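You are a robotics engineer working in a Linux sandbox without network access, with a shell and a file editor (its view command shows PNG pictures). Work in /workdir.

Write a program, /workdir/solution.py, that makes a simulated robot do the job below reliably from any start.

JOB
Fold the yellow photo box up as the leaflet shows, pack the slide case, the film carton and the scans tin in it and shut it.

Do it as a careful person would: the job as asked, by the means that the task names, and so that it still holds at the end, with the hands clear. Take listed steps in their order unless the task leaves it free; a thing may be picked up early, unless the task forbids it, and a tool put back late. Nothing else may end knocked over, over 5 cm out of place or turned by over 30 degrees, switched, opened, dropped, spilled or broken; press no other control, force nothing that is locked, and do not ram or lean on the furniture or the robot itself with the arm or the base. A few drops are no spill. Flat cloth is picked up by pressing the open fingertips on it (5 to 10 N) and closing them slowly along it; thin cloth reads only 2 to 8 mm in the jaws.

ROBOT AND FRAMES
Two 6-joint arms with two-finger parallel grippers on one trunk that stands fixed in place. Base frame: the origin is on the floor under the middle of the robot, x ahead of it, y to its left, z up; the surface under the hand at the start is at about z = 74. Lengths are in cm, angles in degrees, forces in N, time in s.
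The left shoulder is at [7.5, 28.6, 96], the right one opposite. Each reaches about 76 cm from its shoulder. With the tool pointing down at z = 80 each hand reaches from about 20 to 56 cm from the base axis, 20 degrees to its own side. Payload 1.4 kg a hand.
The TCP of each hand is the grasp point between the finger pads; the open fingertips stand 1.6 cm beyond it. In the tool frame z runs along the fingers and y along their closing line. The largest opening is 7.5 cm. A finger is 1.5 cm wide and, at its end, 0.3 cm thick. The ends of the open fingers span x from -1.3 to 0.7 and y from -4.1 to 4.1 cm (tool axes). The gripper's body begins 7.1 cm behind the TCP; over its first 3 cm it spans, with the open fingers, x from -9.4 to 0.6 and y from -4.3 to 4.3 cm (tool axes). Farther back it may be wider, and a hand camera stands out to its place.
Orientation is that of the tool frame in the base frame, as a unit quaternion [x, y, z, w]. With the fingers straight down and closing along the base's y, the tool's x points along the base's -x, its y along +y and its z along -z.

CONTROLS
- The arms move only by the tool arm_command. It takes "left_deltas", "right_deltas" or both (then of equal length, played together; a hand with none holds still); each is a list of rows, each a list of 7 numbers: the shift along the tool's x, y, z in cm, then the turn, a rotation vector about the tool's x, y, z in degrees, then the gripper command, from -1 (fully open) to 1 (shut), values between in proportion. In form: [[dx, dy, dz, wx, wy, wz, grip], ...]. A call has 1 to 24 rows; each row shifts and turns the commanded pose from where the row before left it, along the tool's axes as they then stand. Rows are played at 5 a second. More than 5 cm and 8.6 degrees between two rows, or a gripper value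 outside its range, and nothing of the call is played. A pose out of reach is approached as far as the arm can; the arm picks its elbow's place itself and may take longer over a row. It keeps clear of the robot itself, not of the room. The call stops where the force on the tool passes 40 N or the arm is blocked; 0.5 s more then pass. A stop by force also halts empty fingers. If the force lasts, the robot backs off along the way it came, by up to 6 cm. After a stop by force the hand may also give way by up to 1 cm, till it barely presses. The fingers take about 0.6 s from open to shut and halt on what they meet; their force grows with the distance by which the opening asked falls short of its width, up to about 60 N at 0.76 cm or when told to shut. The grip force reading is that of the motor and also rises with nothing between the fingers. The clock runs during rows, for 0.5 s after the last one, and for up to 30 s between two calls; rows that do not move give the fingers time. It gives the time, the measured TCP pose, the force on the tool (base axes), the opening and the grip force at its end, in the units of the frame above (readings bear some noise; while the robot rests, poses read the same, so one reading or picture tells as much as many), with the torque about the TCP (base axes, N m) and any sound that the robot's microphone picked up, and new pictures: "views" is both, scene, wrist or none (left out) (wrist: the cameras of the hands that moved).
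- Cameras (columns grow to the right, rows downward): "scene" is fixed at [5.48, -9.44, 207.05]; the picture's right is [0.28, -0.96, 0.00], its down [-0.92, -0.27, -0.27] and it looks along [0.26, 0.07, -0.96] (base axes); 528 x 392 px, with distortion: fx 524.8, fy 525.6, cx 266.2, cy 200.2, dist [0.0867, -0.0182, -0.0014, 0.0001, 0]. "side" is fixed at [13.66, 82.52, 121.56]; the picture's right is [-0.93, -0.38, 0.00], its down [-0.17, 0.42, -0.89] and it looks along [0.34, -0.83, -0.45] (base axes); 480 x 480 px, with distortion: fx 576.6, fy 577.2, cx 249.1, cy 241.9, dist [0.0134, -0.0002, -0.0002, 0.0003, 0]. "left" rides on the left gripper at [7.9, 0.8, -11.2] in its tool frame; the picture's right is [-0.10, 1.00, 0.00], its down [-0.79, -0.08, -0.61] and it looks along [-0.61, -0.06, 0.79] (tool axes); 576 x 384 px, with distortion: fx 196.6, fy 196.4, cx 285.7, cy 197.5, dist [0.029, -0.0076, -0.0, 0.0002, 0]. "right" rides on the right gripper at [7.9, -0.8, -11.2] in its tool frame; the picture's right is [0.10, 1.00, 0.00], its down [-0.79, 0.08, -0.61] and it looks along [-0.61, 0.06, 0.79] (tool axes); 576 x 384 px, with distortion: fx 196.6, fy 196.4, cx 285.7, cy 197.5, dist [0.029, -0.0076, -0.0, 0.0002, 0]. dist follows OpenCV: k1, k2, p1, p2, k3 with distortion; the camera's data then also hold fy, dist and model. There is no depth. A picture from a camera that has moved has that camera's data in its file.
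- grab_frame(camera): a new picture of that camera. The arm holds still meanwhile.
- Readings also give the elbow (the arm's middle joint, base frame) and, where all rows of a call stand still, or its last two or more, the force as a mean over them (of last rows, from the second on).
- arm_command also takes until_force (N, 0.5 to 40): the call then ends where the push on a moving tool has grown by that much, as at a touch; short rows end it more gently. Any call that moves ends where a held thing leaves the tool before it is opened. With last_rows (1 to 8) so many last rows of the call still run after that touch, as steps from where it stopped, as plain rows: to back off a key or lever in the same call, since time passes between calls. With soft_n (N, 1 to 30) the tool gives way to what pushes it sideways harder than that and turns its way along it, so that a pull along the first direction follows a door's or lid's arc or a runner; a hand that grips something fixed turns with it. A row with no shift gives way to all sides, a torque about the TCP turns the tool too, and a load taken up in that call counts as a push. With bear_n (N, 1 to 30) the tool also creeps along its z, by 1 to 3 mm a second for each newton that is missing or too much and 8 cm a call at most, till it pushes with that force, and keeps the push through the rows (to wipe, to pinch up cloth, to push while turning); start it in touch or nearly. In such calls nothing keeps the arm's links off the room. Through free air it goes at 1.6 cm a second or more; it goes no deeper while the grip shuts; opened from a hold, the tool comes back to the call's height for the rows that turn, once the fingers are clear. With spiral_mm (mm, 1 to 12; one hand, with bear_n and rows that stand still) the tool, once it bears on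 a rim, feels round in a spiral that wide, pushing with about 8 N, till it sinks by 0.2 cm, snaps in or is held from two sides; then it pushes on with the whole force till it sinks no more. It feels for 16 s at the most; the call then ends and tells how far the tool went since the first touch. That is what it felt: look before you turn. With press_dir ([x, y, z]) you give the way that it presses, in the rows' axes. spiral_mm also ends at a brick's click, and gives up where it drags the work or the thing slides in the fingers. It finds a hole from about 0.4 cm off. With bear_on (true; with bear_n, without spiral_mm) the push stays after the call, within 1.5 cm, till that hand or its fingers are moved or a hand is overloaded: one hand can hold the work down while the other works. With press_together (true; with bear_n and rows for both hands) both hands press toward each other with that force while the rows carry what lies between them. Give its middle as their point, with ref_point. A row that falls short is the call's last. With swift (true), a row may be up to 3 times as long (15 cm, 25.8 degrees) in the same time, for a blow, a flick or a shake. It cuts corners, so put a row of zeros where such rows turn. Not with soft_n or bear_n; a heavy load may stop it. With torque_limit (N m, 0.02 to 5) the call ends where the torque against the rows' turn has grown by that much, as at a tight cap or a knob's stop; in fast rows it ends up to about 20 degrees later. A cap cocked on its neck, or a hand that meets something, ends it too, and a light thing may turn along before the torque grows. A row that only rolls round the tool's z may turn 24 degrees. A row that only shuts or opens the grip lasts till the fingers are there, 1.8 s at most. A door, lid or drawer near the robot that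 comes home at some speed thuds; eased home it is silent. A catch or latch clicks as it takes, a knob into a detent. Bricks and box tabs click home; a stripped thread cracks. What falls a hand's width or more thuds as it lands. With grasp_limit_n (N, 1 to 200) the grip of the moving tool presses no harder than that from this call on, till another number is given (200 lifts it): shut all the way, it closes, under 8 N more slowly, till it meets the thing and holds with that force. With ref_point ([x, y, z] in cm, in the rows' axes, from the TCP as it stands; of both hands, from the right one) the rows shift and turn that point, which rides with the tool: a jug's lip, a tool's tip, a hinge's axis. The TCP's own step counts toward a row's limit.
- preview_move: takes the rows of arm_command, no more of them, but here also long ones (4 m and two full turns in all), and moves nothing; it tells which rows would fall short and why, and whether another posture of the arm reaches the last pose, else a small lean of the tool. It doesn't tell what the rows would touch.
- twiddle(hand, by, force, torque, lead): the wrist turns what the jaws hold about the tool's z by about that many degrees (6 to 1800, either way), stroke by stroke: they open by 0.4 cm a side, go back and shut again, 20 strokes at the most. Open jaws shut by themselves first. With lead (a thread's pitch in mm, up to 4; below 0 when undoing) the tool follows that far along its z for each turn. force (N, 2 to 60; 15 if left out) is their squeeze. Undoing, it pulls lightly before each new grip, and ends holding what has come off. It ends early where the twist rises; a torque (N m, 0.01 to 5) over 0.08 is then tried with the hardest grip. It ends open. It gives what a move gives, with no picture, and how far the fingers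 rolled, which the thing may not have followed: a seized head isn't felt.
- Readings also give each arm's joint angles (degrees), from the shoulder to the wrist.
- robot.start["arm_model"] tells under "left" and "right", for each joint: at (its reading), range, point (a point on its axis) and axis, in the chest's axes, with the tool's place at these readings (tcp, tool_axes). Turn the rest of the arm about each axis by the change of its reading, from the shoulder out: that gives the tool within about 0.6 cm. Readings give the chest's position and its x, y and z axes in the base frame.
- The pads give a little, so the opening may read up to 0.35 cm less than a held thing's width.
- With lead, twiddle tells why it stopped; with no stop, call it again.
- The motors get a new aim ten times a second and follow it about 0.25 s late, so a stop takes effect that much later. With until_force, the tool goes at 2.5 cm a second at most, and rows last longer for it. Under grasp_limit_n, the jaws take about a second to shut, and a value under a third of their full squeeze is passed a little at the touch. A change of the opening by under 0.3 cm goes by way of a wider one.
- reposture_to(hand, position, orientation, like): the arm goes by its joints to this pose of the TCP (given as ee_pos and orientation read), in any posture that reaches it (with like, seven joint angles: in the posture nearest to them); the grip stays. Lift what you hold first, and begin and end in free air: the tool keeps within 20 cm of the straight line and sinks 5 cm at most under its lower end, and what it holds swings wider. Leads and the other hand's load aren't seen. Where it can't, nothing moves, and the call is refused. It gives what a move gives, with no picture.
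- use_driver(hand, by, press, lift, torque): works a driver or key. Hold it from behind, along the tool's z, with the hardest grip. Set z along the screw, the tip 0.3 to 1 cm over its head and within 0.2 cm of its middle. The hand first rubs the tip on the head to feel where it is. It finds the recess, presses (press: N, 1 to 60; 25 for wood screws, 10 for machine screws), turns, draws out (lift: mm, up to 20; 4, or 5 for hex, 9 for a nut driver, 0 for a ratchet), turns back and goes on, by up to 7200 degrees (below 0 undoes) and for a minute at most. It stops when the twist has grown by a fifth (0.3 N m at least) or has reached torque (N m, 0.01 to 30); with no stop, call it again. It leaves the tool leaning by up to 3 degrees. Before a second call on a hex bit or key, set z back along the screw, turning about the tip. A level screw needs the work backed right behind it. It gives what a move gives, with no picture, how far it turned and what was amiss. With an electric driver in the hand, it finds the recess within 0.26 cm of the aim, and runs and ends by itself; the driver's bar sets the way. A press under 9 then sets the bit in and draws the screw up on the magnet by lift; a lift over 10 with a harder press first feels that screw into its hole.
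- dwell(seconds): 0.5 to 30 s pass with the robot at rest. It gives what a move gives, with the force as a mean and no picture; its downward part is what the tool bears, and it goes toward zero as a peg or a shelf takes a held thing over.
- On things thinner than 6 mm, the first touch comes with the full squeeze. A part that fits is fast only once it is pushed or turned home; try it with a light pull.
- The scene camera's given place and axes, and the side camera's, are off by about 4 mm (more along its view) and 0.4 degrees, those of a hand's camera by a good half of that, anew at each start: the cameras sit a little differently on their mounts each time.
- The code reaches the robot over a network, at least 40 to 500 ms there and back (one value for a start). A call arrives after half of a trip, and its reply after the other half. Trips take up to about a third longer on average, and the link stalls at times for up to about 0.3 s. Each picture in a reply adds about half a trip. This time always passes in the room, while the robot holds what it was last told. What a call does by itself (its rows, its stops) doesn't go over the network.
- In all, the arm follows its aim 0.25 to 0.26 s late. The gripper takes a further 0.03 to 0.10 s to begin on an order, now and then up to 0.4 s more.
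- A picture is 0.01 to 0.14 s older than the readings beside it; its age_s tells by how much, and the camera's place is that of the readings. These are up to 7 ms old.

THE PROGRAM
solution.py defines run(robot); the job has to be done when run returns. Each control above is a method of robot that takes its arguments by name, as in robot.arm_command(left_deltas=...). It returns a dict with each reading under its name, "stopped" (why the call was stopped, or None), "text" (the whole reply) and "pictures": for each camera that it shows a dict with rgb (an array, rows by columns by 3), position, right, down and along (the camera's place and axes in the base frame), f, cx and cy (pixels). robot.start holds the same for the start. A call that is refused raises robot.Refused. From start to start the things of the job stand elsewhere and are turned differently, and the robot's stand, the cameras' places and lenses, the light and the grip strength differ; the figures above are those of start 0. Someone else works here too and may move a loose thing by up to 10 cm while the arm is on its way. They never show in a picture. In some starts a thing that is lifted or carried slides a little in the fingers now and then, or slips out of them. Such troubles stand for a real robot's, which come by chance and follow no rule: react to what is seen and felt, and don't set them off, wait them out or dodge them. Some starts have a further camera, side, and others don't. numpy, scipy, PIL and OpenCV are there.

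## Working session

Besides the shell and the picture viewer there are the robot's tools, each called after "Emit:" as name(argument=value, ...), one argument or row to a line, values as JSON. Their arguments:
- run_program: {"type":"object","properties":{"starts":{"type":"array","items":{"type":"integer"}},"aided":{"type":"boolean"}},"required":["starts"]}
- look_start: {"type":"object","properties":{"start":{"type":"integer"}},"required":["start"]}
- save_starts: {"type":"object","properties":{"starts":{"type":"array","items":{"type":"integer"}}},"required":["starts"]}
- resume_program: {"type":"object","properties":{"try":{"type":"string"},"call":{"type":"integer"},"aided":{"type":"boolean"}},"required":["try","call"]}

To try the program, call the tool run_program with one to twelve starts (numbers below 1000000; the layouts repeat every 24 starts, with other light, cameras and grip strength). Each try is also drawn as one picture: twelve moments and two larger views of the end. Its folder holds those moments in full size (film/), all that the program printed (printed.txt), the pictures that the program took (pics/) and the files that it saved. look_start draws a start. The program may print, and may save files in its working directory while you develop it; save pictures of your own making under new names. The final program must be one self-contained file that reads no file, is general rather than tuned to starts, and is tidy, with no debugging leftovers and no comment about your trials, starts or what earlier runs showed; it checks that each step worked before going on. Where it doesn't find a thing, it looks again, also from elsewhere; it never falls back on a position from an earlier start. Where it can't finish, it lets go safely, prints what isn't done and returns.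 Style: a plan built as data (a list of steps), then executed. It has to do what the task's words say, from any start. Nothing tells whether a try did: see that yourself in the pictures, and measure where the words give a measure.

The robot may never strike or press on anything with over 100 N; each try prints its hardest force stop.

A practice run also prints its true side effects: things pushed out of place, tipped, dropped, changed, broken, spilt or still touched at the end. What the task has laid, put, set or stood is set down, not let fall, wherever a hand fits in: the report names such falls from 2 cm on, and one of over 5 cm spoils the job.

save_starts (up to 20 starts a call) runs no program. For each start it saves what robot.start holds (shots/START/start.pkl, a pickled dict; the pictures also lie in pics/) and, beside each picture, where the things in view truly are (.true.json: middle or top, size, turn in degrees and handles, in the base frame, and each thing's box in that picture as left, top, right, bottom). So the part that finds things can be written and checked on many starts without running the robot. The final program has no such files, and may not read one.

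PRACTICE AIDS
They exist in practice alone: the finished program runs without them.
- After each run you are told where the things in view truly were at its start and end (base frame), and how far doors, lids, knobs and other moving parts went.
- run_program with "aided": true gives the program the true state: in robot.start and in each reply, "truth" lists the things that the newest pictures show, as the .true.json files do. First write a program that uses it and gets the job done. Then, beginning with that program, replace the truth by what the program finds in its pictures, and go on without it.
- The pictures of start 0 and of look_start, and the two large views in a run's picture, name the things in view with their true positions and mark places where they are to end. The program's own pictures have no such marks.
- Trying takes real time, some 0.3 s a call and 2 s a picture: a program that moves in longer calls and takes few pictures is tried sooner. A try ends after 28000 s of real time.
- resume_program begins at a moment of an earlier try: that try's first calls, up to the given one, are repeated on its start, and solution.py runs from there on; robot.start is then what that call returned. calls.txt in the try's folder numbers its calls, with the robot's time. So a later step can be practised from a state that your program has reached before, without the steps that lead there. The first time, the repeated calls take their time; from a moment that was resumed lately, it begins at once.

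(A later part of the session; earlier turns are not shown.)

```bash
cd /workdir && cat src/g_job.py
```

```text
# ---------------------------------------------------------------- the robot at the table
AXES = np.arange(25, 54, 1.5), np.arange(-20, 29, 2.0), np.arange(-45, 61, 5.0)
PLACES = grid(*AXES)          # where the box may be slid to
MIDST = np.array([38, 5, 0])  # where the two arms work together best
ANYWHERE = (40, 10, 0), (22.5, 30, 56)  # the middle and the span of the places where the box may lie
HANDY = np.array([35, -27, 0])  # where the right hand picks things up best
LOOKOUTS = [('right', (32, -28, 100)), ('right', (48, -15, 98)), ('left', (42, 15, 100))]
BEARABLE = 9                  # the highest cost at which a stroke is still tried


class Worker:
    """Looks, gets about and moves the fingers along strokes."""

    def __init__(self, robot):
        self.robot = robot
        self.belief = Belief(robot.start)
        self.arms = Arms(robot, self.belief)
        self.things, self.table, self.leaflet = make_things(), None, None
        self.holding, self.away = None, Z

    # ----- looking
    def angle(self, hinge):
        return self.belief[hinge][0]

    def view(self, name):
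        view = View(name, self.robot.grab_frame(camera=name)['pictures'][name], self.belief.mounts[name])
        self.belief.expect((name, 'play'), 0)
        view.eye, view.axes = self.belief.camera(view)
        for hand in HANDS:
            view.hide(self.arms.spheres(hand), RADII + (0.6 if hand == name else 1.5))
            if hand != name:
                pivots = chain(hand, self.arms.joints(hand))[0]
                view.hide(np.vstack([np.linspace(pivots[i], pivots[i + 1], 7) for i in (1, 2)]), np.full(14, 6.5))
        if name == 'scene':
            view.hide_block(BEAM[0], BEAM[1] + 0.5)
        return view

    def look(self, name, *hinges):
        """Brings the estimate of the box up to date from one camera; the named hinges may be anywhere."""
        view = self.view(name)
        if not (self.belief.fit(view, hinges) or self.refit(view, hinges, self.belief['box'], (12.5, 12.5, 32))
                or name == 'scene' and self.refit(view, hinges, *ANYWHERE)):
            raise Failed('the box was not seen')
        view.eye, view.axes = self.belief.camera(view)
        return view

    def refit(self, view, hinges, middle, span):
        """Searches a view for the box within a span of places; tells whether it was found."""
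        kept = self.belief.x.copy(), self.belief.cov.copy()
        self.belief.expect('box', find_box(view, self.belief.angles(), middle, span), [1.2, 1.2, 4])
        if self.belief.fit(view, hinges):
            return True
        self.belief.x, self.belief.cov = kept
        return False

    def look_round(self, *hinges):
        """Looks for the box from above and, failing that, through the hands' cameras."""
        for name, p in [('scene', None), *LOOKOUTS]:
            if p:
                self.go(name, np.array(p, float), DOWN)
                self.arms.wait(0.5)
            try:
                return self.look(name, *hinges)
            except Failed:
                continue
            finally:
                if p:
                    self.park(name)
        raise Failed('the box was not found')

    def watch(self, view):
        """Brings the places of the loose things up to date from a view; those that it does not show stay as they are."""
        colours, loose = Colours(view, self.things), [thing for thing in self.things if thing.packed is None]
        options = [[(None, 0.55)] + [(place, merit) for place, merit in thing.candidates(colours)
                                     if merit > 0.55 and self.table.outside(place) < 6 and self.leaflet_gap(place) > 0]
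                   for thing in loose]

        def merit(choice):
            places = [place[:2] for place, _ in choice if place is not None]
            return sum(merit for _, merit in choice) - 9 * sum(norm(a - b) < 3 for a, b in combinations(places, 2))

        for thing, (place, _) in zip(loose, max(product(*options), key=merit)):
            if place is not None:
                thing.place = place

    def search(self, things):
        """Looks for things from above and then through the hands' cameras, until all of them are seen."""
        for thing in things:
            thing.place = None
        for hand in HANDS:
            self.park(hand)
        self.watch(self.view('scene'))
        for hand, p in LOOKOUTS:
            if any(thing.place is None for thing in things):
                self.go(hand, np.array(p, float), DOWN)
                self.arms.wait(0.5)
                self.watch(self.view(hand))
                self.park(hand)
        for thing in things:
            if thing.place is None:
                raise Failed(f'the {thing.name} was not found')

    def survey(self):
        """Finds the box, the table, the leaflet and the things."""
        views = [self.view(hand) for hand in HANDS]
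        for hand in HANDS:
            self.arms.swing(hand, PARK[hand])
        views.insert(0, self.view('scene'))
        first = next((view for view in views if self.refit(view, (), *ANYWHERE)), None)
        if not first:
            raise Failed('the box was not found')
        for view in views:
            if view is not first:
                self.belief.fit(view)
            view.eye, view.axes = self.belief.camera(view)
        self.table, (p, R) = find_table(views[0], self.belief['box']), self.belief.box()
        card = p + self.card(parts=['face'])[::3] @ R.T
        for view in views:
            view.hide(card, np.full(len(card), 2.0))
        self.leaflet = find_leaflet(views, self.table, p)
        self.search(self.things)

    # ----- what stands about
    def leaflet_gap(self, points):
        """How far points lie from the leaflet, seen from above."""
        local = (points[..., :2] - self.leaflet[:2]) @ turn(Z, self.leaflet[2])[:2, :2]
        return np.maximum(-local[..., 0], abs(local[..., 1]) - 22)

    def card(self, angles=None, skip=(), parts=('face', 'rim')):
        """Points of the card in the box frame, with some hinges at other angles."""
        poses = panel_poses({**self.belief.angles(), **(angles or {})})
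        return np.vstack([card_points(poses, part, [n for n in PANELS if n == 'base' or n not in skip]) for part in parts])

    def body(self, thing, box=None):
        """Points of a thing in the room."""
        if thing.packed is None:
            return np.zeros((0, 3)) if thing.place is None else thing.at(thing.place, thing.body)
        p, R = box or self.belief.box()
        return p + thing.at(thing.packed, thing.body, CARD - TABLE) @ R.T

    def room(self, skip=(), states=(None,), box=None, slack=0.0):
        """What stands about, without the panels and things to skip, with the card in each of some states."""
        p, R = box = box or self.belief.box()
        card = np.vstack([self.card(angles, skip) for angles in states])
        leaflet = leaflet_face(np.linspace(-22, 22, 30)[:, None], np.linspace(0, 1.03, 20)) - X
        points = [p + card[card[:, 2] > 0.9] @ R.T, frame(self.leaflet)[0] + leaflet @ frame(self.leaflet)[1].T]
        return Room(self.arms, np.vstack(points + [self.body(thing, box) for thing in self.things if thing not in skip]), slack)

    # ----- getting about
    def route(self, hand, q):
        """The postures that lead to q, by a detour where the straight way is not clear, and how much room they lack."""
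        room, other, start = self.room(), self.arms.spheres(OTHER[hand]), self.arms.joints(hand)

        def raised(joints, height):
            p, R = tool_pose(hand, joints)
            return joints_for(hand, p + height * Z, R)[0]

        def clearance(route):
            ways = np.vstack([np.linspace(a, b, 12) for a, b in zip(route, route[1:])])
            spheres = arm_spheres(hand, joints_for(hand, *self.belief.true_pose(hand, ways))[0], self.arms.gap(hand))
            gaps = np.minimum(np.minimum(room.gap(spheres), arms_gap(spheres, other) - 1), spheres[..., 2].min(1) - TABLE - 1)
            wanted = np.interp(np.arange(len(gaps)), [0, 4, len(gaps) - 5, len(gaps) - 1], [gaps[0] - 0.3, 2, 2, gaps[-1] - 0.3])
            return (gaps - np.minimum(wanted, 2)).min()

        ups = [(raised(start, height), raised(q, height)) for height in (5, 10, 16)]
        detours = [[]] + [way for a, b in ups for way in ([(a + b) / 2], [a], [b], [a, b])]
        detours += [[PARK[hand]]] + [[a, PARK[hand], b] for a, b in ups]
        routes = [[start, *detour, q] for detour in sorted(detours, key=len)
                  if all(joints_for(hand, *tool_pose(hand, v))[1] > 1 for v in detour)]
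        best = next((route for route in routes if clearance(route) >= 0), None) or max(routes, key=clearance)
        return best[1:], -clearance(best)

    def travel(self, hand, q):
        """Takes the arm to a posture; the other arm makes way where it must and can."""
        (route, lack), other = self.route(hand, q), OTHER[hand]
        if lack > 0.5 and other != self.holding and abs(self.arms.joints(other) - PARK[other]).max() > 5:
            aside, lack_aside = self.route(other, PARK[other])
            if lack_aside < lack:
                for posture in aside:
                    self.arms.swing(other, posture)
                route, _ = self.route(hand, q)
        for posture in route:
            self.arms.swing(hand, posture)

    def go(self, hand, p, R):
        self.belief.expect((hand, 'play'), 0)
        self.travel(hand, self.belief.reading_for(hand, p, R))

    def park(self, hand):
        if abs(self.arms.joints(hand) - PARK[hand]).max() > 5:
            self.travel(hand, PARK[hand])

    def make_way(self, hand, spheres):
        """Parks the hand if it is near where the other arm is going to be."""
        if arms_gap(self.arms.spheres(hand), spheres) < 6:
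            self.park(hand)

    def withdraw(self):
        """Lets go of everything and takes both hands away."""
        self.let_go()
        self.arms.leaning.clear()
        for hand in HANDS:
            if self.arms.pose(hand)[0][2] < TABLE + 9:
                if self.arms.gap(hand) > 0.2:
                    self.arms.grip(hand, min(self.arms.gap(hand) + 2, OPEN), rows=4)
                self.arms.shift(hand, 8 * Z, speed=6)
        for hand in sorted(HANDS, key=lambda hand: -HANDS[hand] * self.arms.pose(hand)[0][1]):
            self.park(hand)

    def recover(self):
        """Takes the hands away and finds the box and the loose things anew."""
        self.withdraw()
        self.belief.loosen('box', [1.5, 1.5, 5])
        for name in HINGES:
            self.belief.loosen(name, 4 * (self.angle(name) > 10))
        self.look_round(*[wall for wall in ('front wall', 'back wall') if 10 < self.angle(wall) < 80])
        self.search([thing for thing in self.things if thing.packed is None])

    # ----- holding the box and working on it
    def hold(self, hand, holds, which):
        """Keeps the box in place for the other hand."""
        (p, R), away = holds.poses(self.belief.box(), which), self.belief.box()[1] @ holds.away
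        self.make_way(OTHER[hand], arm_spheres(hand, joints_for(hand, p + np.outer([0, 7], away), R)[0], holds.gap))
        self.go(hand, p + 7 * away, R)
        self.arms.grip(hand, holds.gap, rows=3, grasp_limit_n=25)
        if holds.touched:
            self.confirm(hand)
            p, R = holds.poses(self.belief.box(), which)
            self.arms.settle(hand, p + 2 * away, R)
        self.arms.follow(hand, [p + away, p], [R, R], speed=12)
        self.holding, self.away = hand, away
        if holds.push:
            stopped = self.arms.follow(hand, p, R, pushes=self.belief.box()[1] @ holds.push, points=p + R @ (TIP * Z), rest=1)
            self.arms.leaning.add(hand)
        else:
            stopped = self.arms.bear(hand, 17)
        if stopped:
            raise Failed('the box could not be held')

    def let_go(self):
        if self.holding:
            hand, self.holding = self.holding, None
            self.arms.shift(hand, 9 * self.away, speed=15)
            self.arms.leaning.discard(hand)

    def confirm(self, hand):
        """Looks whether the box is about where the hand went for it."""
        before = self.belief['box'].copy()
        self.look(hand)
        if norm((self.belief['box'] - before) / [3, 3, 9]) > 1:
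            raise Failed('the box has moved')

    def consider(self, stroke, box, skip=(), angles=None, held=None):
        """The best choice of hand, stance and hold for a stroke; held gives the spheres of a hand that holds already."""
        p, R, _ = stroke.poses(box, stroke.ways, stroke.stances)
        task = p, R, stroke.ways[:, 4], stroke.stance_costs(box), self.room([*stroke.touched, *skip], [angles], box)
        if held is not None:
            return choose(*task, lambda hand: ([0], np.zeros(1), held[None, None]), set(stroke.hands) - {self.holding})
        if not stroke.holds:
            return choose(*task, hands=stroke.hands)
        states = [{**(angles or {}), **later} for later in ({}, *stroke.later)]
        holds, room = stroke.holds, self.room([*stroke.holds.touched, *skip], states, box)
        p, R = holds.poses(box)
        return choose(*task, lambda hand: postures(hand, p[:, None], R[:, None], holds.gap, holds.costs, room), stroke.hands)

    def supported(self, stroke, places):
        """Whether the table is under the box and the fingertips that bear on it."""
        p, R = frame(places)
        return self.table.outside(p[..., None, :] + stroke.feet() @ transposed(R)).max(-1) < 0

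    def within_reach(self, stroke, skip=()):
        """Gives the choice for a stroke with the box where it is."""
        choice = self.consider(stroke, self.belief.box(), skip)
        if choice[0] > BEARABLE or not self.supported(stroke, self.belief['box']):
            raise OutOfReach(stroke)
        return choice

    def take_stance(self, stroke):
        """Lets one hand hold the box if the stroke needs it, and brings the other over the stroke's start."""
        box, cost, which = self.belief.box(), np.inf, None
        if self.holding and stroke.holds and norm(stroke.holds.poses(box)[0] - self.arms.pose(self.holding)[0]).min() < 2:
            cost, hand, i, spheres, _ = self.consider(stroke, box, held=self.arms.spheres(self.holding))
        if cost > 3:
            self.let_go()
            cost, hand, i, spheres, which = self.within_reach(stroke)
        stroke.hand, stroke.stance = hand, stroke.stances[i]
        if which is not None:
            self.hold(OTHER[hand], stroke.holds, which)
        elif not self.holding:
            self.make_way(OTHER[hand], spheres)
        self.come_over(stroke)

    def come_over(self, stroke):
        p, R, _ = stroke.poses(self.belief.box(), stroke.ways[0])
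        self.go(stroke.hand, p[0], R[0])
        self.arms.grip(stroke.hand, stroke.ways[0, 4], rows=3, grasp_limit_n=30)
        self.confirm(stroke.hand)

    def course(self, stroke, ways, pushes=None, gaps=None, at=0 * Z):
        """What the arms need to follow ways; pushes are (along, out, up) in N, at so far from the fingertip."""
        box, ways = self.belief.box(), np.atleast_2d(ways)
        p, R, tips = stroke.poses(box, ways)
        if pushes is not None:
            pushes = np.broadcast_to(pushes, tips.shape) @ (box[1] @ stroke.axes).T
        return stroke.hand, p, R, ways[:, 4] if gaps is None else gaps, pushes, tips + box[1] @ stroke.axes @ at

    def trace(self, stroke, ways, pushes=None, gaps=None, at=0 * Z, **options):
        """Takes the fingers through ways."""
        return self.arms.follow(*self.course(stroke, ways, pushes, gaps, at), **options)

    def approach(self, stroke, way):
        p, R, _ = stroke.poses(self.belief.box(), way)
        self.arms.settle(stroke.hand, p[0], R[0], way[4])

    def insist(self, stroke, way, push, **options):
        """Pushes on toward a way until the fingertip is there; gives the push that it took."""
        push = np.array(push, float)
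        for _ in range(3):
            self.trace(stroke, way, push, rest=1, **options)
            miss = way[:3] - self.way(stroke, way[5])[:3]
            if miss @ unit(push) < 0.25:
                break
            push += np.clip(3 * miss, -2, 2)
        return push

    def set_down(self, stroke, way):
        """Lowers the fingertips until they bear on the card or the table."""
        self.trace(stroke, way + [0, 0, 1, 0, 0, 0])
        for height in (0.5, 0.15, -0.1, -0.35, -0.6):
            stopped = self.trace(stroke, way + [0, 0, height, 0, 0, 0], speed=3, rest=1)
            if stopped or self.arms.force(stroke.hand)[2] > 7:
                break

    def way(self, stroke, finger):
        return stroke.way_of(self.belief.box(), self.arms.pose(stroke.hand), self.arms.gap(stroke.hand), finger)
```

```bash
cd /workdir && cat src/g_kmove.py
```

```text
# ---------------------------------------------------------------- moving the box and the things
class Mover(Worker):
    """Slides the box to where the arms can work on it, and picks up and sets down the things."""

    def fits(self, places, angles=None):
        """Whether the card is clear of the leaflet and, where it stands up, of the robot's beam."""
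        rim = self.card(angles, parts=['rim'])[::6]
        p, R = frame(places)
        points = p[:, None] + rim @ transposed(R)
        return (self.leaflet_gap(points) > 1.5).all(1) & ((points[..., 0] > 18) | (rim[:, 2] < 2)).all(1)

    def raised_sides(self):
        return [side for side in ('left side', 'right side') if self.angle(side) > 45]

    def serves(self, stroke, place, angles=None, limit=BEARABLE - 2):
        """Whether a stroke can be done well with the box at this place, once the things are out of the way."""
        return self.supported(stroke, place) and self.consider(stroke, frame(place), self.things, angles)[0] < limit

    def find_place(self, steps):
        """The place for the box that serves the longest run of the coming steps, with room for error.

        All places are rated roughly, then the best ones in full.  A flat blank is only slid a little, for one step.
        """
        here, states, gains, rated = self.belief['box'], [{}], [], []
        costs, going = norm((PLACES - here) / [20, 20, 45]) + 1.5 * norm((PLACES - MIDST) / [8, 6, 12]), self.fits(PLACES)
        if not self.raised_sides():
            steps, costs, going = steps[:1], norm((PLACES - here) / 3), going & (abs(PLACES[:, 2] - here[2]) <= 2.5)
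        for k, step in enumerate(steps):
            states.append({**states[-1], **step.leaves})
            cost = np.full(len(PLACES), 25.0)
            going[going] = self.supported(step.stroke, PLACES[going]) & self.fits(PLACES[going], states[-1])
            if going.any():
                cost[going] = np.minimum(step.stroke.rough_costs(PLACES[going]), 25)
            going &= cost < BEARABLE - 2
            steady = uniform_filter(cost.reshape([len(axis) for axis in AXES]), 3, mode='nearest').ravel()
            gains.append(going * 0.93 ** k * (4 - np.minimum(steady, 12) / 4))
        gains = np.array(gains)
        while gains[0].any():
            i = np.where(gains[0] > 0, costs - gains.sum(0), np.inf).argmin()
            if i in rated:
                return PLACES[i]
            rated.append(i)
            run, passable = 0, self.fits(np.linspace(here, PLACES[i], 6)[2:]).all()
            while (passable and run < len(steps) and gains[run, i]
                   and self.serves(steps[run].stroke, PLACES[i], states[run], BEARABLE - (4.5 if run else 2))):
                run += 1
            if run < len(steps) and gains[run, i]:
                gains[run:, norm((PLACES - PLACES[i]) / [2.5, 3.5, 7]) < 1] = 0
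        raise Failed('there is no place for the box where the arms can do that')

    def relocate(self, steps):
        """Clears the things away and slides the box, so that the first of the steps is within reach."""
        self.let_go()
        self.search([thing for thing in self.things if thing.packed is None])
        stroke, here = steps[0].stroke, self.belief['box'].copy()
        stays = self.serves(stroke, here)
        place = here if stays else self.find_place(steps)
        p, R = frame(np.linspace(here, place, 8))
        swept = p[:, None] + self.card()[::5] @ transposed(R)
        arm = self.consider(stroke, frame(place), self.things)[3].reshape(-1, 3)
        busy = cKDTree(np.vstack([*swept, arm[arm[:, 2] < TABLE + 7]])[:, :2])
        for thing in self.things:
            if thing.packed is None and busy.query(self.body(thing)[:, :2])[0].min() < 3:
                self.set_aside(thing, busy)
        for _ in range(0 if stays else 4):
            self.carry(place)
            off = (self.belief['box'] - place) / [1.5, 1.5, 5 if self.raised_sides() else np.inf]
            if norm(off) < 1 and self.serves(stroke, self.belief['box']):
                break

    def carry(self, place):
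        """Takes the box by a raised side wall and slides it toward a place (x, y, yaw), as far as one grip allows."""
        here = self.belief['box'].copy()
        strokes = [carry_stroke(side, self.angle(side)) for side in self.raised_sides()]
        for share, limit in ((1, 5), (0.7, 5), (1, BEARABLE), (0.7, BEARABLE), (0.45, BEARABLE), (0.25, BEARABLE)):
            places = np.linspace(here, here + share * (place - here), 5)
            options = [self.grip_for(stroke, hand, places) for stroke in strokes for hand in HANDS]
            cost, hand, i, spheres, stroke = min(options, key=lambda option: option[0], default=[np.inf] * 5)
            if cost < limit:
                break
        else:
            p, R = frame(here)
            way = (place - here) * [1, 1, 0]
            return self.drag(p + grid([-5, 0, 5], [-4, 3, 10], CARD) @ R.T, unit(way) * min(norm(way), 10), 'box')
        stroke.hand, stroke.stance = hand, stroke.stances[i]
        self.make_way(OTHER[hand], spheres)
        self.come_over(stroke)
        self.trace(stroke, stroke.ways[1])
        self.arms.grip(hand, 0.0, rows=4, grasp_limit_n=12)
        p, R, _ = stroke.poses(frame(places[1:, None]), stroke.ways[1])
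        self.arms.follow(hand, p, R, speed=10, spin=25, rest=1)
        self.belief.expect('box', places[-1], [0.8, 0.8, 3])
        self.trace(stroke, stroke.ways[::-1], rest=1)
        self.look(hand)

    def grip_for(self, stroke, hand, places):
        """The best stance in which the hand can take the box through places: cost, hand, stance, spheres, stroke."""
        p, R, _ = stroke.poses(frame(places[0]), stroke.ways, stroke.stances)
        numbers, costs, _ = postures(hand, p, R, 4.5, stroke.costs, self.room(stroke.touched))
        p, R, _ = stroke.poses(frame(places), stroke.ways[1], stroke.stances[numbers])
        cost, _, i, spheres, _ = choose(p, R, np.full(len(places), 4.5), costs, self.room([*PANELS, *self.things]), hands=[hand])
        return cost, hand, None if i is None else numbers[i], spheres, stroke

    def drag(self, spots, way, what):
        """Presses the shut fingertips on one of the spots and slides the box or the thing under them along a way."""
        spot, tilt, bearing, twist = grid(np.arange(len(spots)), [0, 20, 35, 48], np.arange(0, 360, 30), np.arange(0, 360, 45)).T
        R = turn(np.c_[cosd(bearing), sind(bearing), 0 * bearing], tilt) @ turn(Z, twist) @ DOWN
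        p = (spots[spot.astype(int)] - R @ (TIP * Z))[:, None] + [5 * Z, 0 * Z, way / 2, way]
        R = np.repeat(R[:, None], 4, 1)
        cost, hand, i, spheres, _ = choose(p, R, np.zeros(4), (tilt / 25) ** 2, self.room(PANELS if what == 'box' else [what]))
        if hand is None:
            raise Failed('it cannot be reached')
        p, R = p[i], R[i]
        self.make_way(OTHER[hand], spheres)
        self.go(hand, p[0], R[0])
        self.arms.grip(hand, 0.0, rows=3, grasp_limit_n=25)
        self.arms.settle(hand, p[1] + Z, R[1])
        self.arms.follow(hand, p[1:], R[1:], pushes=np.outer([0, 3, 3], unit(way)) - 9 * Z, points=p[1:] + R[1:] @ (TIP * Z), speed=4)
        self.arms.follow(hand, p[3] + 6 * Z, R[3], rest=1)
        if what == 'box':
            self.belief.expect('box', self.belief['box'] + way, [2, 2, 8])
            self.look(hand)
        else:
            self.search([what])

    def set_aside(self, thing, busy):
        """Puts a thing on a free spot of the table, away from the busy points and handy for the right hand."""
        spots, radius = grid(np.arange(24, 62, 2.0), np.arange(-50, 50, 2.0), 0), norm(thing.size[:2]) / 2
        for _ in range(4):
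            others = [norm((spots - other.place)[:, :2]) for other in self.things if other is not thing and other.packed is None]
            spare = np.array([busy.query(spots[:, :2])[0] - 1.5, -self.table.outside(spots), self.leaflet_gap(spots) - 2.5,
                              np.min(others, 0, initial=99) - 4.5 + 0 * spots[:, 0]]) - radius
            costs = np.maximum(2.5 - spare, 0).sum(0) + np.maximum(8 - spare[0], 0) / 2.5 + norm((spots - thing.place)[:, :2]) / 30
            costs += norm((spots - HANDY) / 16) + np.maximum(norm(spots - [6, -30, 0]) - 44, 0) / 2
            good = np.flatnonzero((spare > 0).all(0))
            best = good[np.argsort(costs[good])][:120]
            spot, yaw = grid(np.r_[best[:6], best[6::5]], np.arange(0, 360, 30)).T
            if not len(best):
                break
            if self.transfer(thing, spots[spot.astype(int)] + np.outer(yaw, Z), costs[spot.astype(int)]):
                return
            self.drag(thing.at(thing.place, thing.size * Z), self.free_way(thing), thing)
        raise Failed(f'the {thing.name} cannot be moved out of the way')

    def free_way(self, thing):
        """A way along which a thing can be slid to where it lies freer and handier."""
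        length, bearing = grid([4, 9], np.arange(0, 360, 20)).T
        ways, (p, R) = length[:, None] * np.c_[cosd(bearing), sind(bearing), 0 * bearing], self.belief.box()
        tree = cKDTree(np.vstack([p + self.card() @ R.T, *[self.body(other) for other in self.things if other is not thing]])[:, :2])
        ends = thing.place + ways
        gaps = tree.query(thing.at(np.linspace(thing.place, ends, 4, axis=1), thing.body[::5])[..., :2])[0].min(-1)
        safe = (gaps.min(1) > min(gaps[0, 0], 2) - 0.5) & (self.table.outside(ends) < -5) & (self.leaflet_gap(ends) > 6)
        if not safe.any():
            raise Failed(f'the {thing.name} cannot be reached')
        return ways[np.where(safe, np.maximum(5 - gaps[:, -1], 0) + norm((ends - HANDY)[:, :2]) / 4, np.inf).argmin()]

    def plan_transfer(self, thing, targets, costs, floor):
        """The cheapest way to take a thing to one of the targets: hand, grasp, target, carrying height and spheres."""
        gp, gR, skew, grasp_costs = grasps(thing)
        room, best, width = self.room([thing], slack=0.7), (np.inf,) + (None,) * 5, thing.size[1]
        targets = np.c_[targets[:, :2], thing.place[2] + (targets[:, 2] - thing.place[2] + 180) % 360 - 180]
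        routes = np.linspace(thing.place, targets, 9, axis=1)
        p, R = frame(thing.place)
        pick = p + apply(R, gp), R @ gR
        gaps, needed = room.opening(*pick), np.where(skew, np.inf if floor else OPEN, width + 1.3)
        grasp_costs += np.where(gaps >= needed, 0.8 * (OPEN - gaps), np.inf)
        for height in (7.3, 12) if floor else (4.8, 7.3, 12):
            clear = np.flatnonzero(room.tree.query(thing.at(routes, thing.body[::23], height))[0].min((1, 2)) > 0.9)
            for hand in HANDS:
                p, R = pick[0][:, None] + np.outer([height, 0], Z), np.repeat(pick[1][:, None], 2, 1)
                numbers, pick_costs = (part[:26] for part in postures(hand, p, R, width + 1.3, grasp_costs, room)[:2])
                if not len(numbers) * len(clear):
                    continue
                p, R = frame(routes[clear][:, None, [0, 4, 8, 8]])
                p, R = p + apply(R, gp[numbers, None]) + np.outer([height] * 3 + [floor], Z), R @ gR[numbers, None]
                tight = np.array([[room.opening(ends + lift * Z, axes) < width + 0.6 for ends, axes in zip(p[:, :, 3], R[:, :, 3])]
                                  for lift in (0, 0.8)])
                total = costs[clear, None] + pick_costs + np.where(tight[1], np.inf, 2 * tight[0])
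                cost, _, i, spheres, _ = choose(p.reshape(-1, 4, 3), R.reshape(-1, 4, 3, 3), np.full(4, width + 1), total.ravel(), room, hands=[hand])
                if cost < best[0]:
                    g = numbers[i % len(numbers)]
                    best = cost, hand, (gp[g], gR[g], skew[g]), routes[clear[i // len(numbers)], -1], height, spheres
            if best[1]:
                break
        return best[1:]

    def transfer(self, thing, targets, costs, floor=0.0):
        """Picks a thing up and sets it down at the best of the targets (x, y, yaw); gives False if none can be reached.

        If it cannot be set down there after all, it is put back.
        """
        def pose(places, lift):
            p, R = frame(places)
            return p + R @ grasp[0] + lift * Z, R @ grasp[1]

        def land(place, floor):
            self.arms.settle(hand, *pose(place, min(height - 0.7, 5.5)))
            for _ in range(3):
                self.keeps(hand, thing)
                above = self.lower(hand, *pose(place, floor))
                if above < 1.3:
                    return place
                self.arms.follow(hand, *pose(place, floor + above + 1))
                place = place + 0.7 * self.way_out(thing, place, above)
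                self.arms.settle(hand, *pose(place, floor + above + 1))
            self.arms.follow(hand, *pose(place, height))

        for _ in range(3):
            hand, grasp, target, height, spheres = self.plan_transfer(thing, targets, costs, floor)
            if hand is None:
                return False
            planned, box = thing.place, self.belief['box'].copy()
            self.make_way(OTHER[hand], spheres)
            self.go(hand, *pose(planned, height))
            self.arms.grip(hand, OPEN, rows=4)
            self.spot(hand, thing)
            start, lying = thing.place, CARD * self.in_box(thing.place)
            gap = self.room([thing]).opening(*pose(start, lying))
            if norm((thing.place - planned) / [3, 3, 20]) < 1 and gap > thing.size[1] + 0.8:
                break
        else:
            raise Failed(f'the {thing.name} cannot be taken')
        self.arms.settle(hand, *pose(start, max(thing.size[2] + 0.3, 5.5 * (gap < OPEN))), gap)
        self.arms.follow(hand, *pose(start, lying), speed=4, rest=1)
        self.arms.grip(hand, 0.0, rows=6, grasp_limit_n=22)
        width = self.arms.gap(hand)
        if not -0.35 < width - thing.size[1] < 0.08 + 0.07 * abs(grasp[2]):
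            self.arms.shunned[hand].append(self.arms.joints(hand))
            self.arms.grip(hand, gap, rows=4)
            self.arms.follow(hand, *pose(start, height))
            raise Failed(f'the jaws have not taken the {thing.name} well')
        route, place = np.linspace(start, target, 7), None
        self.arms.follow(hand, *pose(route, height), speed=10, spin=30, rest=1)
        self.keeps(hand, thing)
        if not floor:
            place = land(target, floor)
        elif self.stays(hand):
            place = land(self.in_room(self.in_box_frame(target, box)), floor)
        if place is None:
            self.arms.shunned[hand].append(self.arms.joints(hand))
            self.arms.follow(hand, *pose(route[::-1], height), speed=10, spin=30)
            place = land(start, lying)
        if place is None:
            place = start
            self.lower(hand, *pose(place, lying))
        self.arms.grip(hand, min(width + 1.1, OPEN), rows=4)
        self.arms.follow(hand, *pose(place, height), rest=1)
        thing.place = place
        self.spot(hand, thing)
        return True

    def stays(self, hand):
        """Whether the hand's camera shows the box about where it was."""
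        try:
            self.confirm(hand)
        except Failed:
            return False
        return True

    def lower(self, hand, p, R):
        """Goes down toward a pose until what the hand holds bears on something; gives the height that is left."""
        for _ in range(4):
            stopped = self.arms.follow(hand, p - 0.6 * Z, R, speed=2.5, rest=1, until_force=7.0)
            above = (self.arms.pose(hand)[0] - p)[2]
            if above < 0.5 or not stopped:
                break
            self.arms.shift(hand, -0.5 * Z, speed=2)
            self.arms.wait(0.5)
            if above - (self.arms.pose(hand)[0] - p)[2] < 0.2:
                break
        return (self.arms.pose(hand)[0] - p)[2]

    def way_out(self, thing, place, above):
        """Which way a thing has to go that has come to rest so far above the floor."""
        outline = Outline(thing.at(place, thing.corners))
        others = [self.body(other) for other in self.things if other is not thing and other.size[2] > above - 0.8]
        p, R = self.belief.box()
        card = self.card()
        points = np.vstack([*others, p + card[card[:, 2] > 1] @ R.T])
        return unit((place - points[outline.outside(points).argmin()]) * [1, 1, 0])

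    def keeps(self, hand, thing):
        if self.arms.gap(hand) < thing.size[1] - 0.85:
            raise Failed(f'the {thing.name} slipped out of the jaws')

    def in_box_frame(self, place, box=None):
        box = self.belief['box'] if box is None else box
        return (place - box) @ turn(Z, box[2])

    def in_room(self, places):
        return self.belief['box'] + places @ self.belief.box()[1].T

    def in_box(self, place):
        return (abs(self.in_box_frame(place)[:2]) < [8.65, 7.65]).all()

    def spot(self, hand, thing):
        """Takes a close look at a thing through the camera of the hand that is over it."""
        view = self.view(hand)
        self.belief.fit(view)
        view.eye, view.axes = self.belief.camera(view)
        height, width = view.clear.shape
        rays = view.rays(grid(np.arange(1, height, 3), np.arange(1, width, 3))[:, ::-1]) @ view.axes.T
        eye = self.belief.camera_in_box(view)[0]
        depth = card_depth(panel_poses(self.belief.angles()), eye, rays @ self.belief.box()[1])
        hidden = np.isfinite(depth) & (eye[2] + np.nan_to_num(depth, posinf=0) * rays[:, 2] > thing.size[2] + 0.4)
        hidden = cv2.resize(hidden.reshape(len(range(1, height, 3)), -1).astype(np.float32), (width, height))
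        for other in self.things:
            if other is not thing and other.packed is not None:
                pixels = view.project(view.local(self.body(other)))
                if np.isfinite(pixels).all():
                    cv2.fillConvexPoly(hidden, cv2.convexHull(pixels.astype(np.int32)), 1.0)
        place, merit = thing.fit(Colours(view, self.things), thing.place, 3, CARD * self.in_box(thing.place), hidden)
        if merit < 0.3:
            raise Failed(f'the {thing.name} is not where it was')
        thing.place = place

    def slots(self, thing):
        """Free places for a thing in the box frame and their costs; the slots may be mirrored either way."""
        places, packed = grid(np.arange(-5, 5.05, 0.1), np.arange(-4, 4.6, 0.1), thing.slot[2]), [t for t in self.things if t.packed is not None]

        def misplaced(thing, places, mirror):
            return norm((places - thing.slot * mirror - [0, 0.3, 0])[..., :2]) ** 2

        mirrors = grid([-1, 1], [-1, 1], 1)
        misfits = np.array([sum(misplaced(other, other.packed, mirror) for other in packed) for mirror in mirrors])
        costs = np.min([3 * misplaced(thing, places, mirror) + 1 - mirror[1] for mirror in mirrors[misfits < misfits.min() + 6]], 0)
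        beyond = (abs(thing.at(places, thing.corners)[..., :2] - [0, 0.3]) - [6.7, 5.4]).max((1, 2))
        costs += np.where((beyond < 0.8) & (costs < 8), 12 * np.maximum(beyond, 0) ** 2, np.inf)
        for other in packed:
            theirs = other.at(other.packed, other.corners)
            apart = np.maximum(Outline(theirs).beyond(thing.at(places, thing.corners)),
                               Outline(thing.corners).beyond((theirs - places[:, None] * [1, 1, 0]) @ turn(Z, places[:, 2])))
            costs += np.where(apart > 0.3, 12 * np.maximum(1.4 - apart, 0) ** 2, np.inf)
        picked = []
        for i in np.argsort(costs)[:np.isfinite(costs).sum()]:
            if len(picked) < 24 and all(norm((places[i] - places[j]) / [1, 1, 45]) > 0.55 for j in picked):
                picked.append(i)
        if not picked:
            raise Failed(f'there is no room in the box for the {thing.name}')
        which, yaw = grid(picked, np.arange(0, 360, 30 if thing.round else 180)).T
        return places[which.astype(int)] + np.outer(yaw, Z), costs[which.astype(int)]

    def pack(self, thing):
        """Sets a thing down on the floor of the box, by way of a handier spot on the table if need be."""
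        self.let_go()
        self.watch(self.view('scene'))
        for _ in range(5):
            self.within_reach(pack_stroke(), self.things)
            places, costs = self.slots(thing)
            moved = self.transfer(thing, self.in_room(places), costs, CARD)
            reach = abs(thing.at(self.in_box_frame(thing.place), thing.corners)[:, :2] - [0, 0.3])
            if (reach < ([7.4, 6.3] if moved else [8.1, 6.8])).all():
                thing.packed = self.in_box_frame(thing.place)
                return
            if not moved:
                p, R = self.belief.box()
                self.set_aside(thing, cKDTree((p + self.card()[::5] @ R.T)[:, :2]))
        raise Failed(f'the {thing.name} does not lie well in the box')
```

```bash
cd /workdir && cat src/g_lfold.py src/h_run.py
```

```text
# ---------------------------------------------------------------- folding
ROLLED = {'front wall': 90, 'wall top': 80, 'inner wall': 100, 'left side': 89, 'right side': 89,
          'left front ear': 90, 'right front ear': 90, 'left back ear': 92, 'right back ear': 88}
UNROLLED = {**ROLLED, 'front wall': 52, 'wall top': 37, 'inner wall': 66, 'left side': 85, 'right side': 85}
RAISED = {**UNROLLED, 'front wall': 48, 'wall top': 6, 'inner wall': 24}
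SHUT = {'back wall': 88, 'lid': 92, 'flap': 88}
AJAR = [{'back wall': wall, 'lid': lid, 'flap': flap} for wall, lid, flap in ((88, 83, 50), (88, 70, 75), (52, 48, 65), (48, 24, 60))]


class Job(Mover):
    """The folds of the leaflet."""

    def fold(self, name, enough, most):
        """Folds a flat panel up with one hand, pinch by pinch, until it rests at the angle that is enough."""
        stroke = fold_stroke(name, enough)
        self.take_stance(stroke)
        for _ in range(8):
            if self.angle(name) > enough:
                return self.trace(stroke, self.way(stroke, INNER) + [0, 0, 6, 0, 0, 0])
            self.pinch(stroke, name, most)
        raise Failed(f'the {name} does not stay up')

    def pinch(self, stroke, name, most):
        """Takes a panel as far over as one pinch and one roll of the hand will, and looks where it stays."""
        angle = self.angle(name)
        ways, reached, shut = pinch_ways(span(name), angle, 45 if angle > 4 else 28, most)
        self.set_down(stroke, ways[0])
        ways[:, 2] = self.way(stroke, INNER)[2]
        stopped = self.trace(stroke, ways[1], [0, 0, -stroke.press[0]], gaps=shut, rest=3, grasp_limit_n=14 if angle < 4 else 10)
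        stroke.press += -6 if stopped else 0.6 * np.clip(21 - self.arms.force(stroke.hand)[2], -8, 5)
        if not stopped:
            ways[:, :2] = self.way(stroke, INNER)[:2]
            pushes = np.linspace([0, 0, -stroke.press[0]], [0, -4 * (angle > 45), -stroke.press[1]], 5)[1:]
            stopped = self.trace(stroke, ways[2:], pushes, gaps=shut, spin=22, rest=3 if angle > 18 else 0)
            stroke.press[1] += -6 if stopped else 0.6 * np.clip(21 - self.arms.force(stroke.hand)[2], -8, 5)
        if angle > 55 and not stopped:
            self.arms.wait(12)
        way = self.way(stroke, INNER)
        way[4] = OPEN
        self.trace(stroke, [way, [0, way[1], 1.2, 25, OPEN, INNER], [0, way[1], 2.5, 0, OPEN, INNER]], rest=1)
        if stopped:
            with suppress(Failed):
                self.arms.swing(stroke.hand, self.arms.goal[stroke.hand])
        self.belief.loosen('box', [0.6, 0.6, 2])
        self.belief.expect(name, max(sprung_back(reached), angle), 8)
        if 'side' in name and angle > 45:
            for ear in family(name)[1:]:
                self.belief.expect(ear, -7, 6)
        self.look(stroke.hand, name)
        if angle < 4 and self.angle(name) > 11:
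            self.belief.expect(name, 11, 4)

    def tuck(self, name):
        """Turns an ear in, nearly onto its side wall, so that it springs back to a right angle."""
        side = PANELS[name].parent
        if self.angle(side) < 74 and max(map(self.angle, family(side)[1:])) < 15:
            self.fold(side, 79, 144)
        stroke = tuck_stroke(name, self.angle(side))
        self.take_stance(stroke)
        ways = tuck_stroke(name, self.angle(side)).ways
        self.trace(stroke, ways[:2])
        self.trace(stroke, ways[2:10], speed=7, rest=8)
        self.trace(stroke, ways[10:], rest=1)
        self.belief.loosen('box', [0.5, 0.5, 2])
        self.belief.expect(side, self.angle(side) - 3, 6)
        self.belief.expect(name, 85, 8)
        self.look(stroke.hand, name)
        if self.angle(name) < 68:
            raise Failed(f'the {name} does not stay in')

    def nudge(self, side):
        """Sets a side wall as upright as its crease will leave it."""
        stroke = nudge_stroke(side)
        self.take_stance(stroke)
        for seconds, enough in ((0.5, 74), (25, 62)):
            stopped = self.trace(stroke, stroke.ways[:3], rest=1)
            self.arms.wait(seconds)
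            self.trace(stroke, stroke.ways[3:], rest=1)
            self.belief.expect(side, 84, 3)
            self.confirm(stroke.hand)
            if self.angle(side) > enough and not stopped:
                return
        raise Failed(f'the {side} does not stand upright')

    def raise_front(self):
        """Hooks the lifted edge of the inner wall and takes the front wall upright."""
        if self.angle('inner wall') < 12:
            self.fold('inner wall', 14, 144)
        stroke, (ways, pushes) = raise_stroke(), front_ways(RAISING)
        self.take_stance(stroke)
        self.approach(stroke, stroke.ways[1])
        self.trace(stroke, ways, pushes, speed=5, rest=8)
        self.trace(stroke, [ways[-2], ways[-3] + [0, 2, 1, 0, 0, 0], ways[-3] + [0, 4, 4, 10, 0, 0]], rest=1)
        self.belief.loosen('box', [0.4, 0.4, 1.5])
        self.belief.expect('front wall', 48, 6)
        self.belief.expect('inner wall', 25, 5)
        self.look(stroke.hand, 'front wall')
        if self.angle('front wall') < 28:
            raise Failed('the front wall did not come up')

    def roll_front(self):
        """Rolls the wall top and the inner wall over the ears and presses the inner wall's tabs into the base."""
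        if self.angle('front wall') < 28:
            self.raise_front()
        stroke = roll_stroke() if self.angle('front wall') < 75 else tamp_stroke()
        self.take_stance(stroke)
        if stroke.holds:
            self.roll(stroke)
        else:
            self.trace(stroke, stroke.ways[1])
        caught = not self.trace(stroke, TAMPING[0], gaps=0.0, rest=4, grasp_limit_n=30)
        locked = caught and any(self.tamp(stroke, roll) for roll in (0, 4))
        self.trace(stroke, TAMPING[1], gaps=2.5, spin=10)
        self.trace(stroke, tamp_stroke().ways[0], rest=1)
        self.belief.loosen('box', [0.5, 1, 2])
        for name, angle in (ROLLED if locked else UNROLLED).items():
            self.belief.expect(name, angle, 5)
        self.belief.decide(self.view(stroke.hand), [ROLLED] if locked else [ROLLED, UNROLLED, RAISED])
        if not locked:
            raise Failed('the tabs of the inner wall have not clicked in')

    def roll(self, stroke):
        """Takes the inner wall over and drags it down between the jaws."""
        self.arms.clicks = 0
        if self.angle('wall top') < 25:
            self.approach(stroke, stroke.ways[1])
            self.trace(stroke, *front_ways(ROLLING), speed=4)
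        else:
            self.trace(stroke, RESUMING[:2])
            self.trace(stroke, RESUMING[2:], [0, -3, 0], speed=4)
        self.trace(stroke, DRAGGING[0], [0, 1, -4], speed=4, grasp_limit_n=20)
        self.let_go()
        for way in DRAGGING[1:]:
            if self.trace(stroke, way, [0, 0, -3], speed=3):
                self.trace(stroke, way, [0, 0, -3], speed=3)

    def tamp(self, stroke, roll):
        """Bears on the wall top and works the jaws, so that the tabs pass over their slots; tells whether both clicked in."""
        ways = TAMPING + [0, 0, 0, roll, 0, 0, 0]
        if self.trace(stroke, ways[1], gaps=0.0, spin=20):
            return False
        self.arms.grip(stroke.hand, 1.0, rows=4)
        newtons = 10
        for gap in (1.0, 1.0, 1.35, 1.0, 1.3, 0.9, 1.45, 1.1, 0.75):
            stopped = self.trace(stroke, ways[2], [0, 0, -newtons], gap, RAIL, speed=2, spin=10, rest=4)
            bearing = self.arms.force(stroke.hand)[2]
            if stopped or self.arms.clicks >= 2 and bearing > 18:
                break
            newtons = min(newtons + np.clip(0.8 * (25 - bearing), -5, 10), 32)
        self.trace(stroke, ways[1], gaps=1.1, spin=10)
        return self.arms.clicks >= 2

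    def raise_back(self):
        """Takes the lid by a wing and swings the back wall upright, long enough for its crease to set."""
        stroke = lift_stroke()
        self.take_stance(stroke)
        self.approach(stroke, stroke.ways[0] - [0, 1, 1.5, 0, 0, 0])
        self.trace(stroke, stroke.ways[1])
        self.arms.grip(stroke.hand, 0.0, rows=4, grasp_limit_n=10)
        for way in stroke.ways[2:]:
            self.trace(stroke, way, gaps=0.0)
        self.arms.wait(15)
        way = np.array([self.way(stroke, MIDDLE)[0] + 1.9, *stroke.ways[-1, 1:4], 3.0, MIDDLE])
        self.trace(stroke, way, speed=3, rest=2)
        self.belief.expect('back wall', 40, 6)
        self.belief.expect('lid', 0, 4)
        self.belief.expect('left wing', 91, 3)
        self.trace(stroke, way + [0, 0, 3, -10, 0, 0], rest=1)
        self.let_go()
        self.belief.loosen('box', [0.5, 0.5, 2])
        self.look(stroke.hand, 'back wall')
        if self.angle('back wall') < 24:
            raise Failed('the back wall did not come up')

    def shut(self):
        """Shuts the lid, and looks from where it shows against the table whether it stays so."""
        self.press_lid(self.lower_lid() if self.angle('lid') < 65 else None)
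        p, R = self.belief.box()
        self.park('left')
        self.go('right', p + R @ [-6, -10, 13], DOWN)
        self.arms.wait(5)
        self.belief.loosen('box', [0.5, 0.8, 2])
        if self.belief.decide(self.view('right'), [SHUT, *AJAR]) != 0 or self.angle('back wall') + self.angle('lid') < 172:
            raise Failed('the lid does not stay shut')

    def press_lid(self, stroke):
        """Keeps the lid pressed home until its creases have set."""
        if not stroke:
            stroke = press_stroke()
            self.take_stance(stroke)
        (way,), (push,) = self.on_lid(stroke, 92)
        self.insist(stroke, way, push, speed=2)
        self.arms.wait(25)
        self.trace(stroke, way + [0, 0, 1.5, 0, 0, 0], speed=1)
        self.trace(stroke, way + [0, 3, 7, 0, 0, 0])
        self.arms.leaning.clear()
        for name, angle in SHUT.items():
            self.belief.expect(name, angle, 4)

    def lower_lid(self):
        """Pushes the back wall upright and the lid down; the other hand stops the box, then guides the flap in."""
        angles = self.angle('back wall'), self.angle('lid')
        stroke, (ways, pushes) = shut_stroke(*angles), shut_ways(*angles)
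        self.take_stance(stroke)
        self.trace(stroke, ways[1])
        for way, push in zip(ways[2:], pushes[2:]):
            self.trace(stroke, way, push, speed=5)
            if norm(self.arms.force(stroke.hand)) > 16:
                self.back_off(stroke)
                raise Failed('a wing stands on a side wall')
        poke = Stroke('front wall', [], np.zeros((1, 4)), ())
        poke.adopt(self.belief.box(), self.holding, self.arms.pose(self.holding)[1])
        self.holding = None
        self.arms.leaning = set(HANDS)
        if not any(self.guide_flap(stroke, poke, depth) for depth in (0.2, 0.7, 1.2)):
            self.back_off(stroke)
            raise Failed('the flap does not go in')
        return stroke

    def back_off(self, stroke):
        """Lets the lid come up again."""
        self.trace(stroke, lid_ways(SHUTTING[3::-1])[0])
        self.trace(stroke, stroke.ways[1::-1], rest=2)
        self.belief.loosen('box', [1, 2, 3])
        self.belief.decide(self.view(stroke.hand), AJAR[2:])

    def on_lid(self, stroke, *angles):
        """The ways and pushes by which the fingertips, going straight down, take the lid to these angles."""
        ways, pushes = lid_ways([(90, angle) for angle in angles], np.clip(-self.way(stroke, MIDDLE)[1], 4.4, 6.5))
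        return ways + [0, 0, stroke.lift, 0, 0, 0], pushes

    def hold_ajar(self, stroke, hand, angle):
        """Brings the lid to an angle, going by what the other hand's camera shows."""
        for _ in range(4):
            _, out, up = self.way(stroke, MIDDLE)[:3]
            angles = np.arange(40, 90.0)
            heights = lid_ways([(90, each) for each in angles], max(-out, 3))[0][:, 2]
            self.belief.loosen('box', [0.4, 0.8, 1.5])
            for name, value, spread in (('back wall', 89, 2), ('lid', np.interp(stroke.lift - up, -heights, angles), 6),
                                        ('flap', min(self.angle('flap'), 65), 6)):
                self.belief.expect(name, value, spread)
            self.look(hand)
            seen = self.angle('back wall') + self.angle('lid') - 90
            stroke.lift = np.clip(up - np.interp(seen, angles, heights), -1.2, 1.2)
            if abs(seen - angle) < 3:
                break
            (way,), (push,) = self.on_lid(stroke, angle)
            self.trace(stroke, way, push, speed=3, rest=3)

    def guide_flap(self, stroke, poke, depth):
        """With the lid held ajar, bends the flap in past the front wall and lowers the lid onto it; tells whether it is in."""
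        ahead = foremost(self.belief.box()[1].T @ self.arms.pose(poke.hand)[1]) @ poke.axes
        flap = np.array([[0, out - ahead[1], up - ahead[2], 0, 0, MIDDLE] for out, up in (
            (4.5, 8), (4.3, 12.3), (0.8, 10.3), (-2.3 - depth, 8.6), (-2.1 - depth, 7.7), (-1.3, 7.2), (1.5, 7.0))])
        if self.angle('lid') > 70:
            self.trace(stroke, *self.on_lid(stroke, 58))
        self.trace(poke, flap[:2], rest=2)
        self.hold_ajar(stroke, poke.hand, 62)
        lid, pushes = self.on_lid(stroke, 62, 69, 76, 85)
        self.trace(poke, flap[2])
        push = self.insist(poke, flap[3], [0, -4, -1], speed=3)
        for k, share in ((1, 1), (2, 1), (3, 0)):
            courses = self.course(stroke, lid[k], pushes[k] + [0, -2 * share, 0]), self.course(poke, flap[k + 3], push * share)
            self.arms.send({course[0]: self.arms.rows(*course, least=9 - 4 * share) for course in courses})
        self.trace(poke, flap[:2], rest=2)
        down = self.way(stroke, MIDDLE)[2] < lid[2, 2] + 0.2
        self.belief.loosen('box', [0.4, 0.8, 2])
        return self.belief.decide(self.view(poke.hand), [{**SHUT, 'lid': 87}, *AJAR[:2]]) == 0 and down


# ---------------------------------------------------------------- the plan
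class Step:
    """What to do, the stroke that has to be within reach for it, and the angles that it leaves."""

    def __init__(self, words, action, args, stroke, leaves):
        self.words, self.action, self.args, self.stroke, self.leaves = words, action, args, stroke, leaves


def fold_step(name, enough, most):
    return Step(f'fold the {name} up', Job.fold, (name, enough, most), fold_stroke(name, enough), {name: enough + 6})


def make_plan(job):
    """The steps in the leaflet's order; of the two sides, the one that is easier to reach comes first."""
    sides = [fold_step(side, 79, 144) for side in ('right side', 'left side')]
    sides.sort(key=lambda step: min(job.consider(step.stroke, job.belief.box(), job.things)[0], 20)
               + 20 * (not job.supported(step.stroke, job.belief['box'])))
    ears = [f'{side} {end} ear' for end in ('back', 'front') for side in ('left', 'right')]
    return [
        *sides,
        Step('lift the edge of the inner wall', Job.fold, ('inner wall', 14, 144), fold_stroke('inner wall', 14), {'inner wall': 20}),
        *[Step(f'turn the {ear} in', Job.tuck, (ear,), tuck_stroke(ear), {ear: 88}) for ear in ears],
        Step('fold the front wall up', Job.raise_front, (), raise_stroke(), {'front wall': 46}),
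        *[Step(f'set the {side} upright', Job.nudge, (side,), nudge_stroke(side), {}) for side in ('left side', 'right side')],
        Step('roll the inner wall over the ears', Job.roll_front, (), roll_stroke(), ROLLED),
        fold_step('left wing', 88, 155), fold_step('right wing', 88, 155), fold_step('flap', 45, 108),
        Step('fold the back wall up', Job.raise_back, (), lift_stroke(), {'back wall': 38}),
        *[Step(f'pack the {thing.name}', Job.pack, (thing,), pack_stroke(), {}) for thing in job.things],
        Step('shut the lid', Job.shut, (), shut_stroke(), {})]


def carry_out(job, steps):
    """Does the first of the steps; where it fails, looks at everything anew and tries again."""
    step, trouble = steps[0], None
    for _ in range(12):
        try:
            if isinstance(trouble, OutOfReach):
                job.relocate([Step(step.words, step.action, step.args, trouble.stroke, step.leaves), *steps[1:]])
            elif trouble:
                job.recover()
            return step.action(job, *step.args)
        except Failed as error:
            trouble = error
    raise trouble


def run(robot):
    job, plan = Job(robot), None
    try:
        job.survey()
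        plan = make_plan(job)
        while plan:
            carry_out(job, plan)
            plan.pop(0)
        print('The box is folded, packed and shut.')
    except (Failed, robot.Refused) as error:
        print(f'Stopped: {error}. Not done:', '; '.join(step.words for step in plan) if plan else 'the whole job')
    try:
        job.withdraw()
    except (Failed, robot.Refused) as error:
        print(f'The hands could not be taken all the way back: {error}')
```

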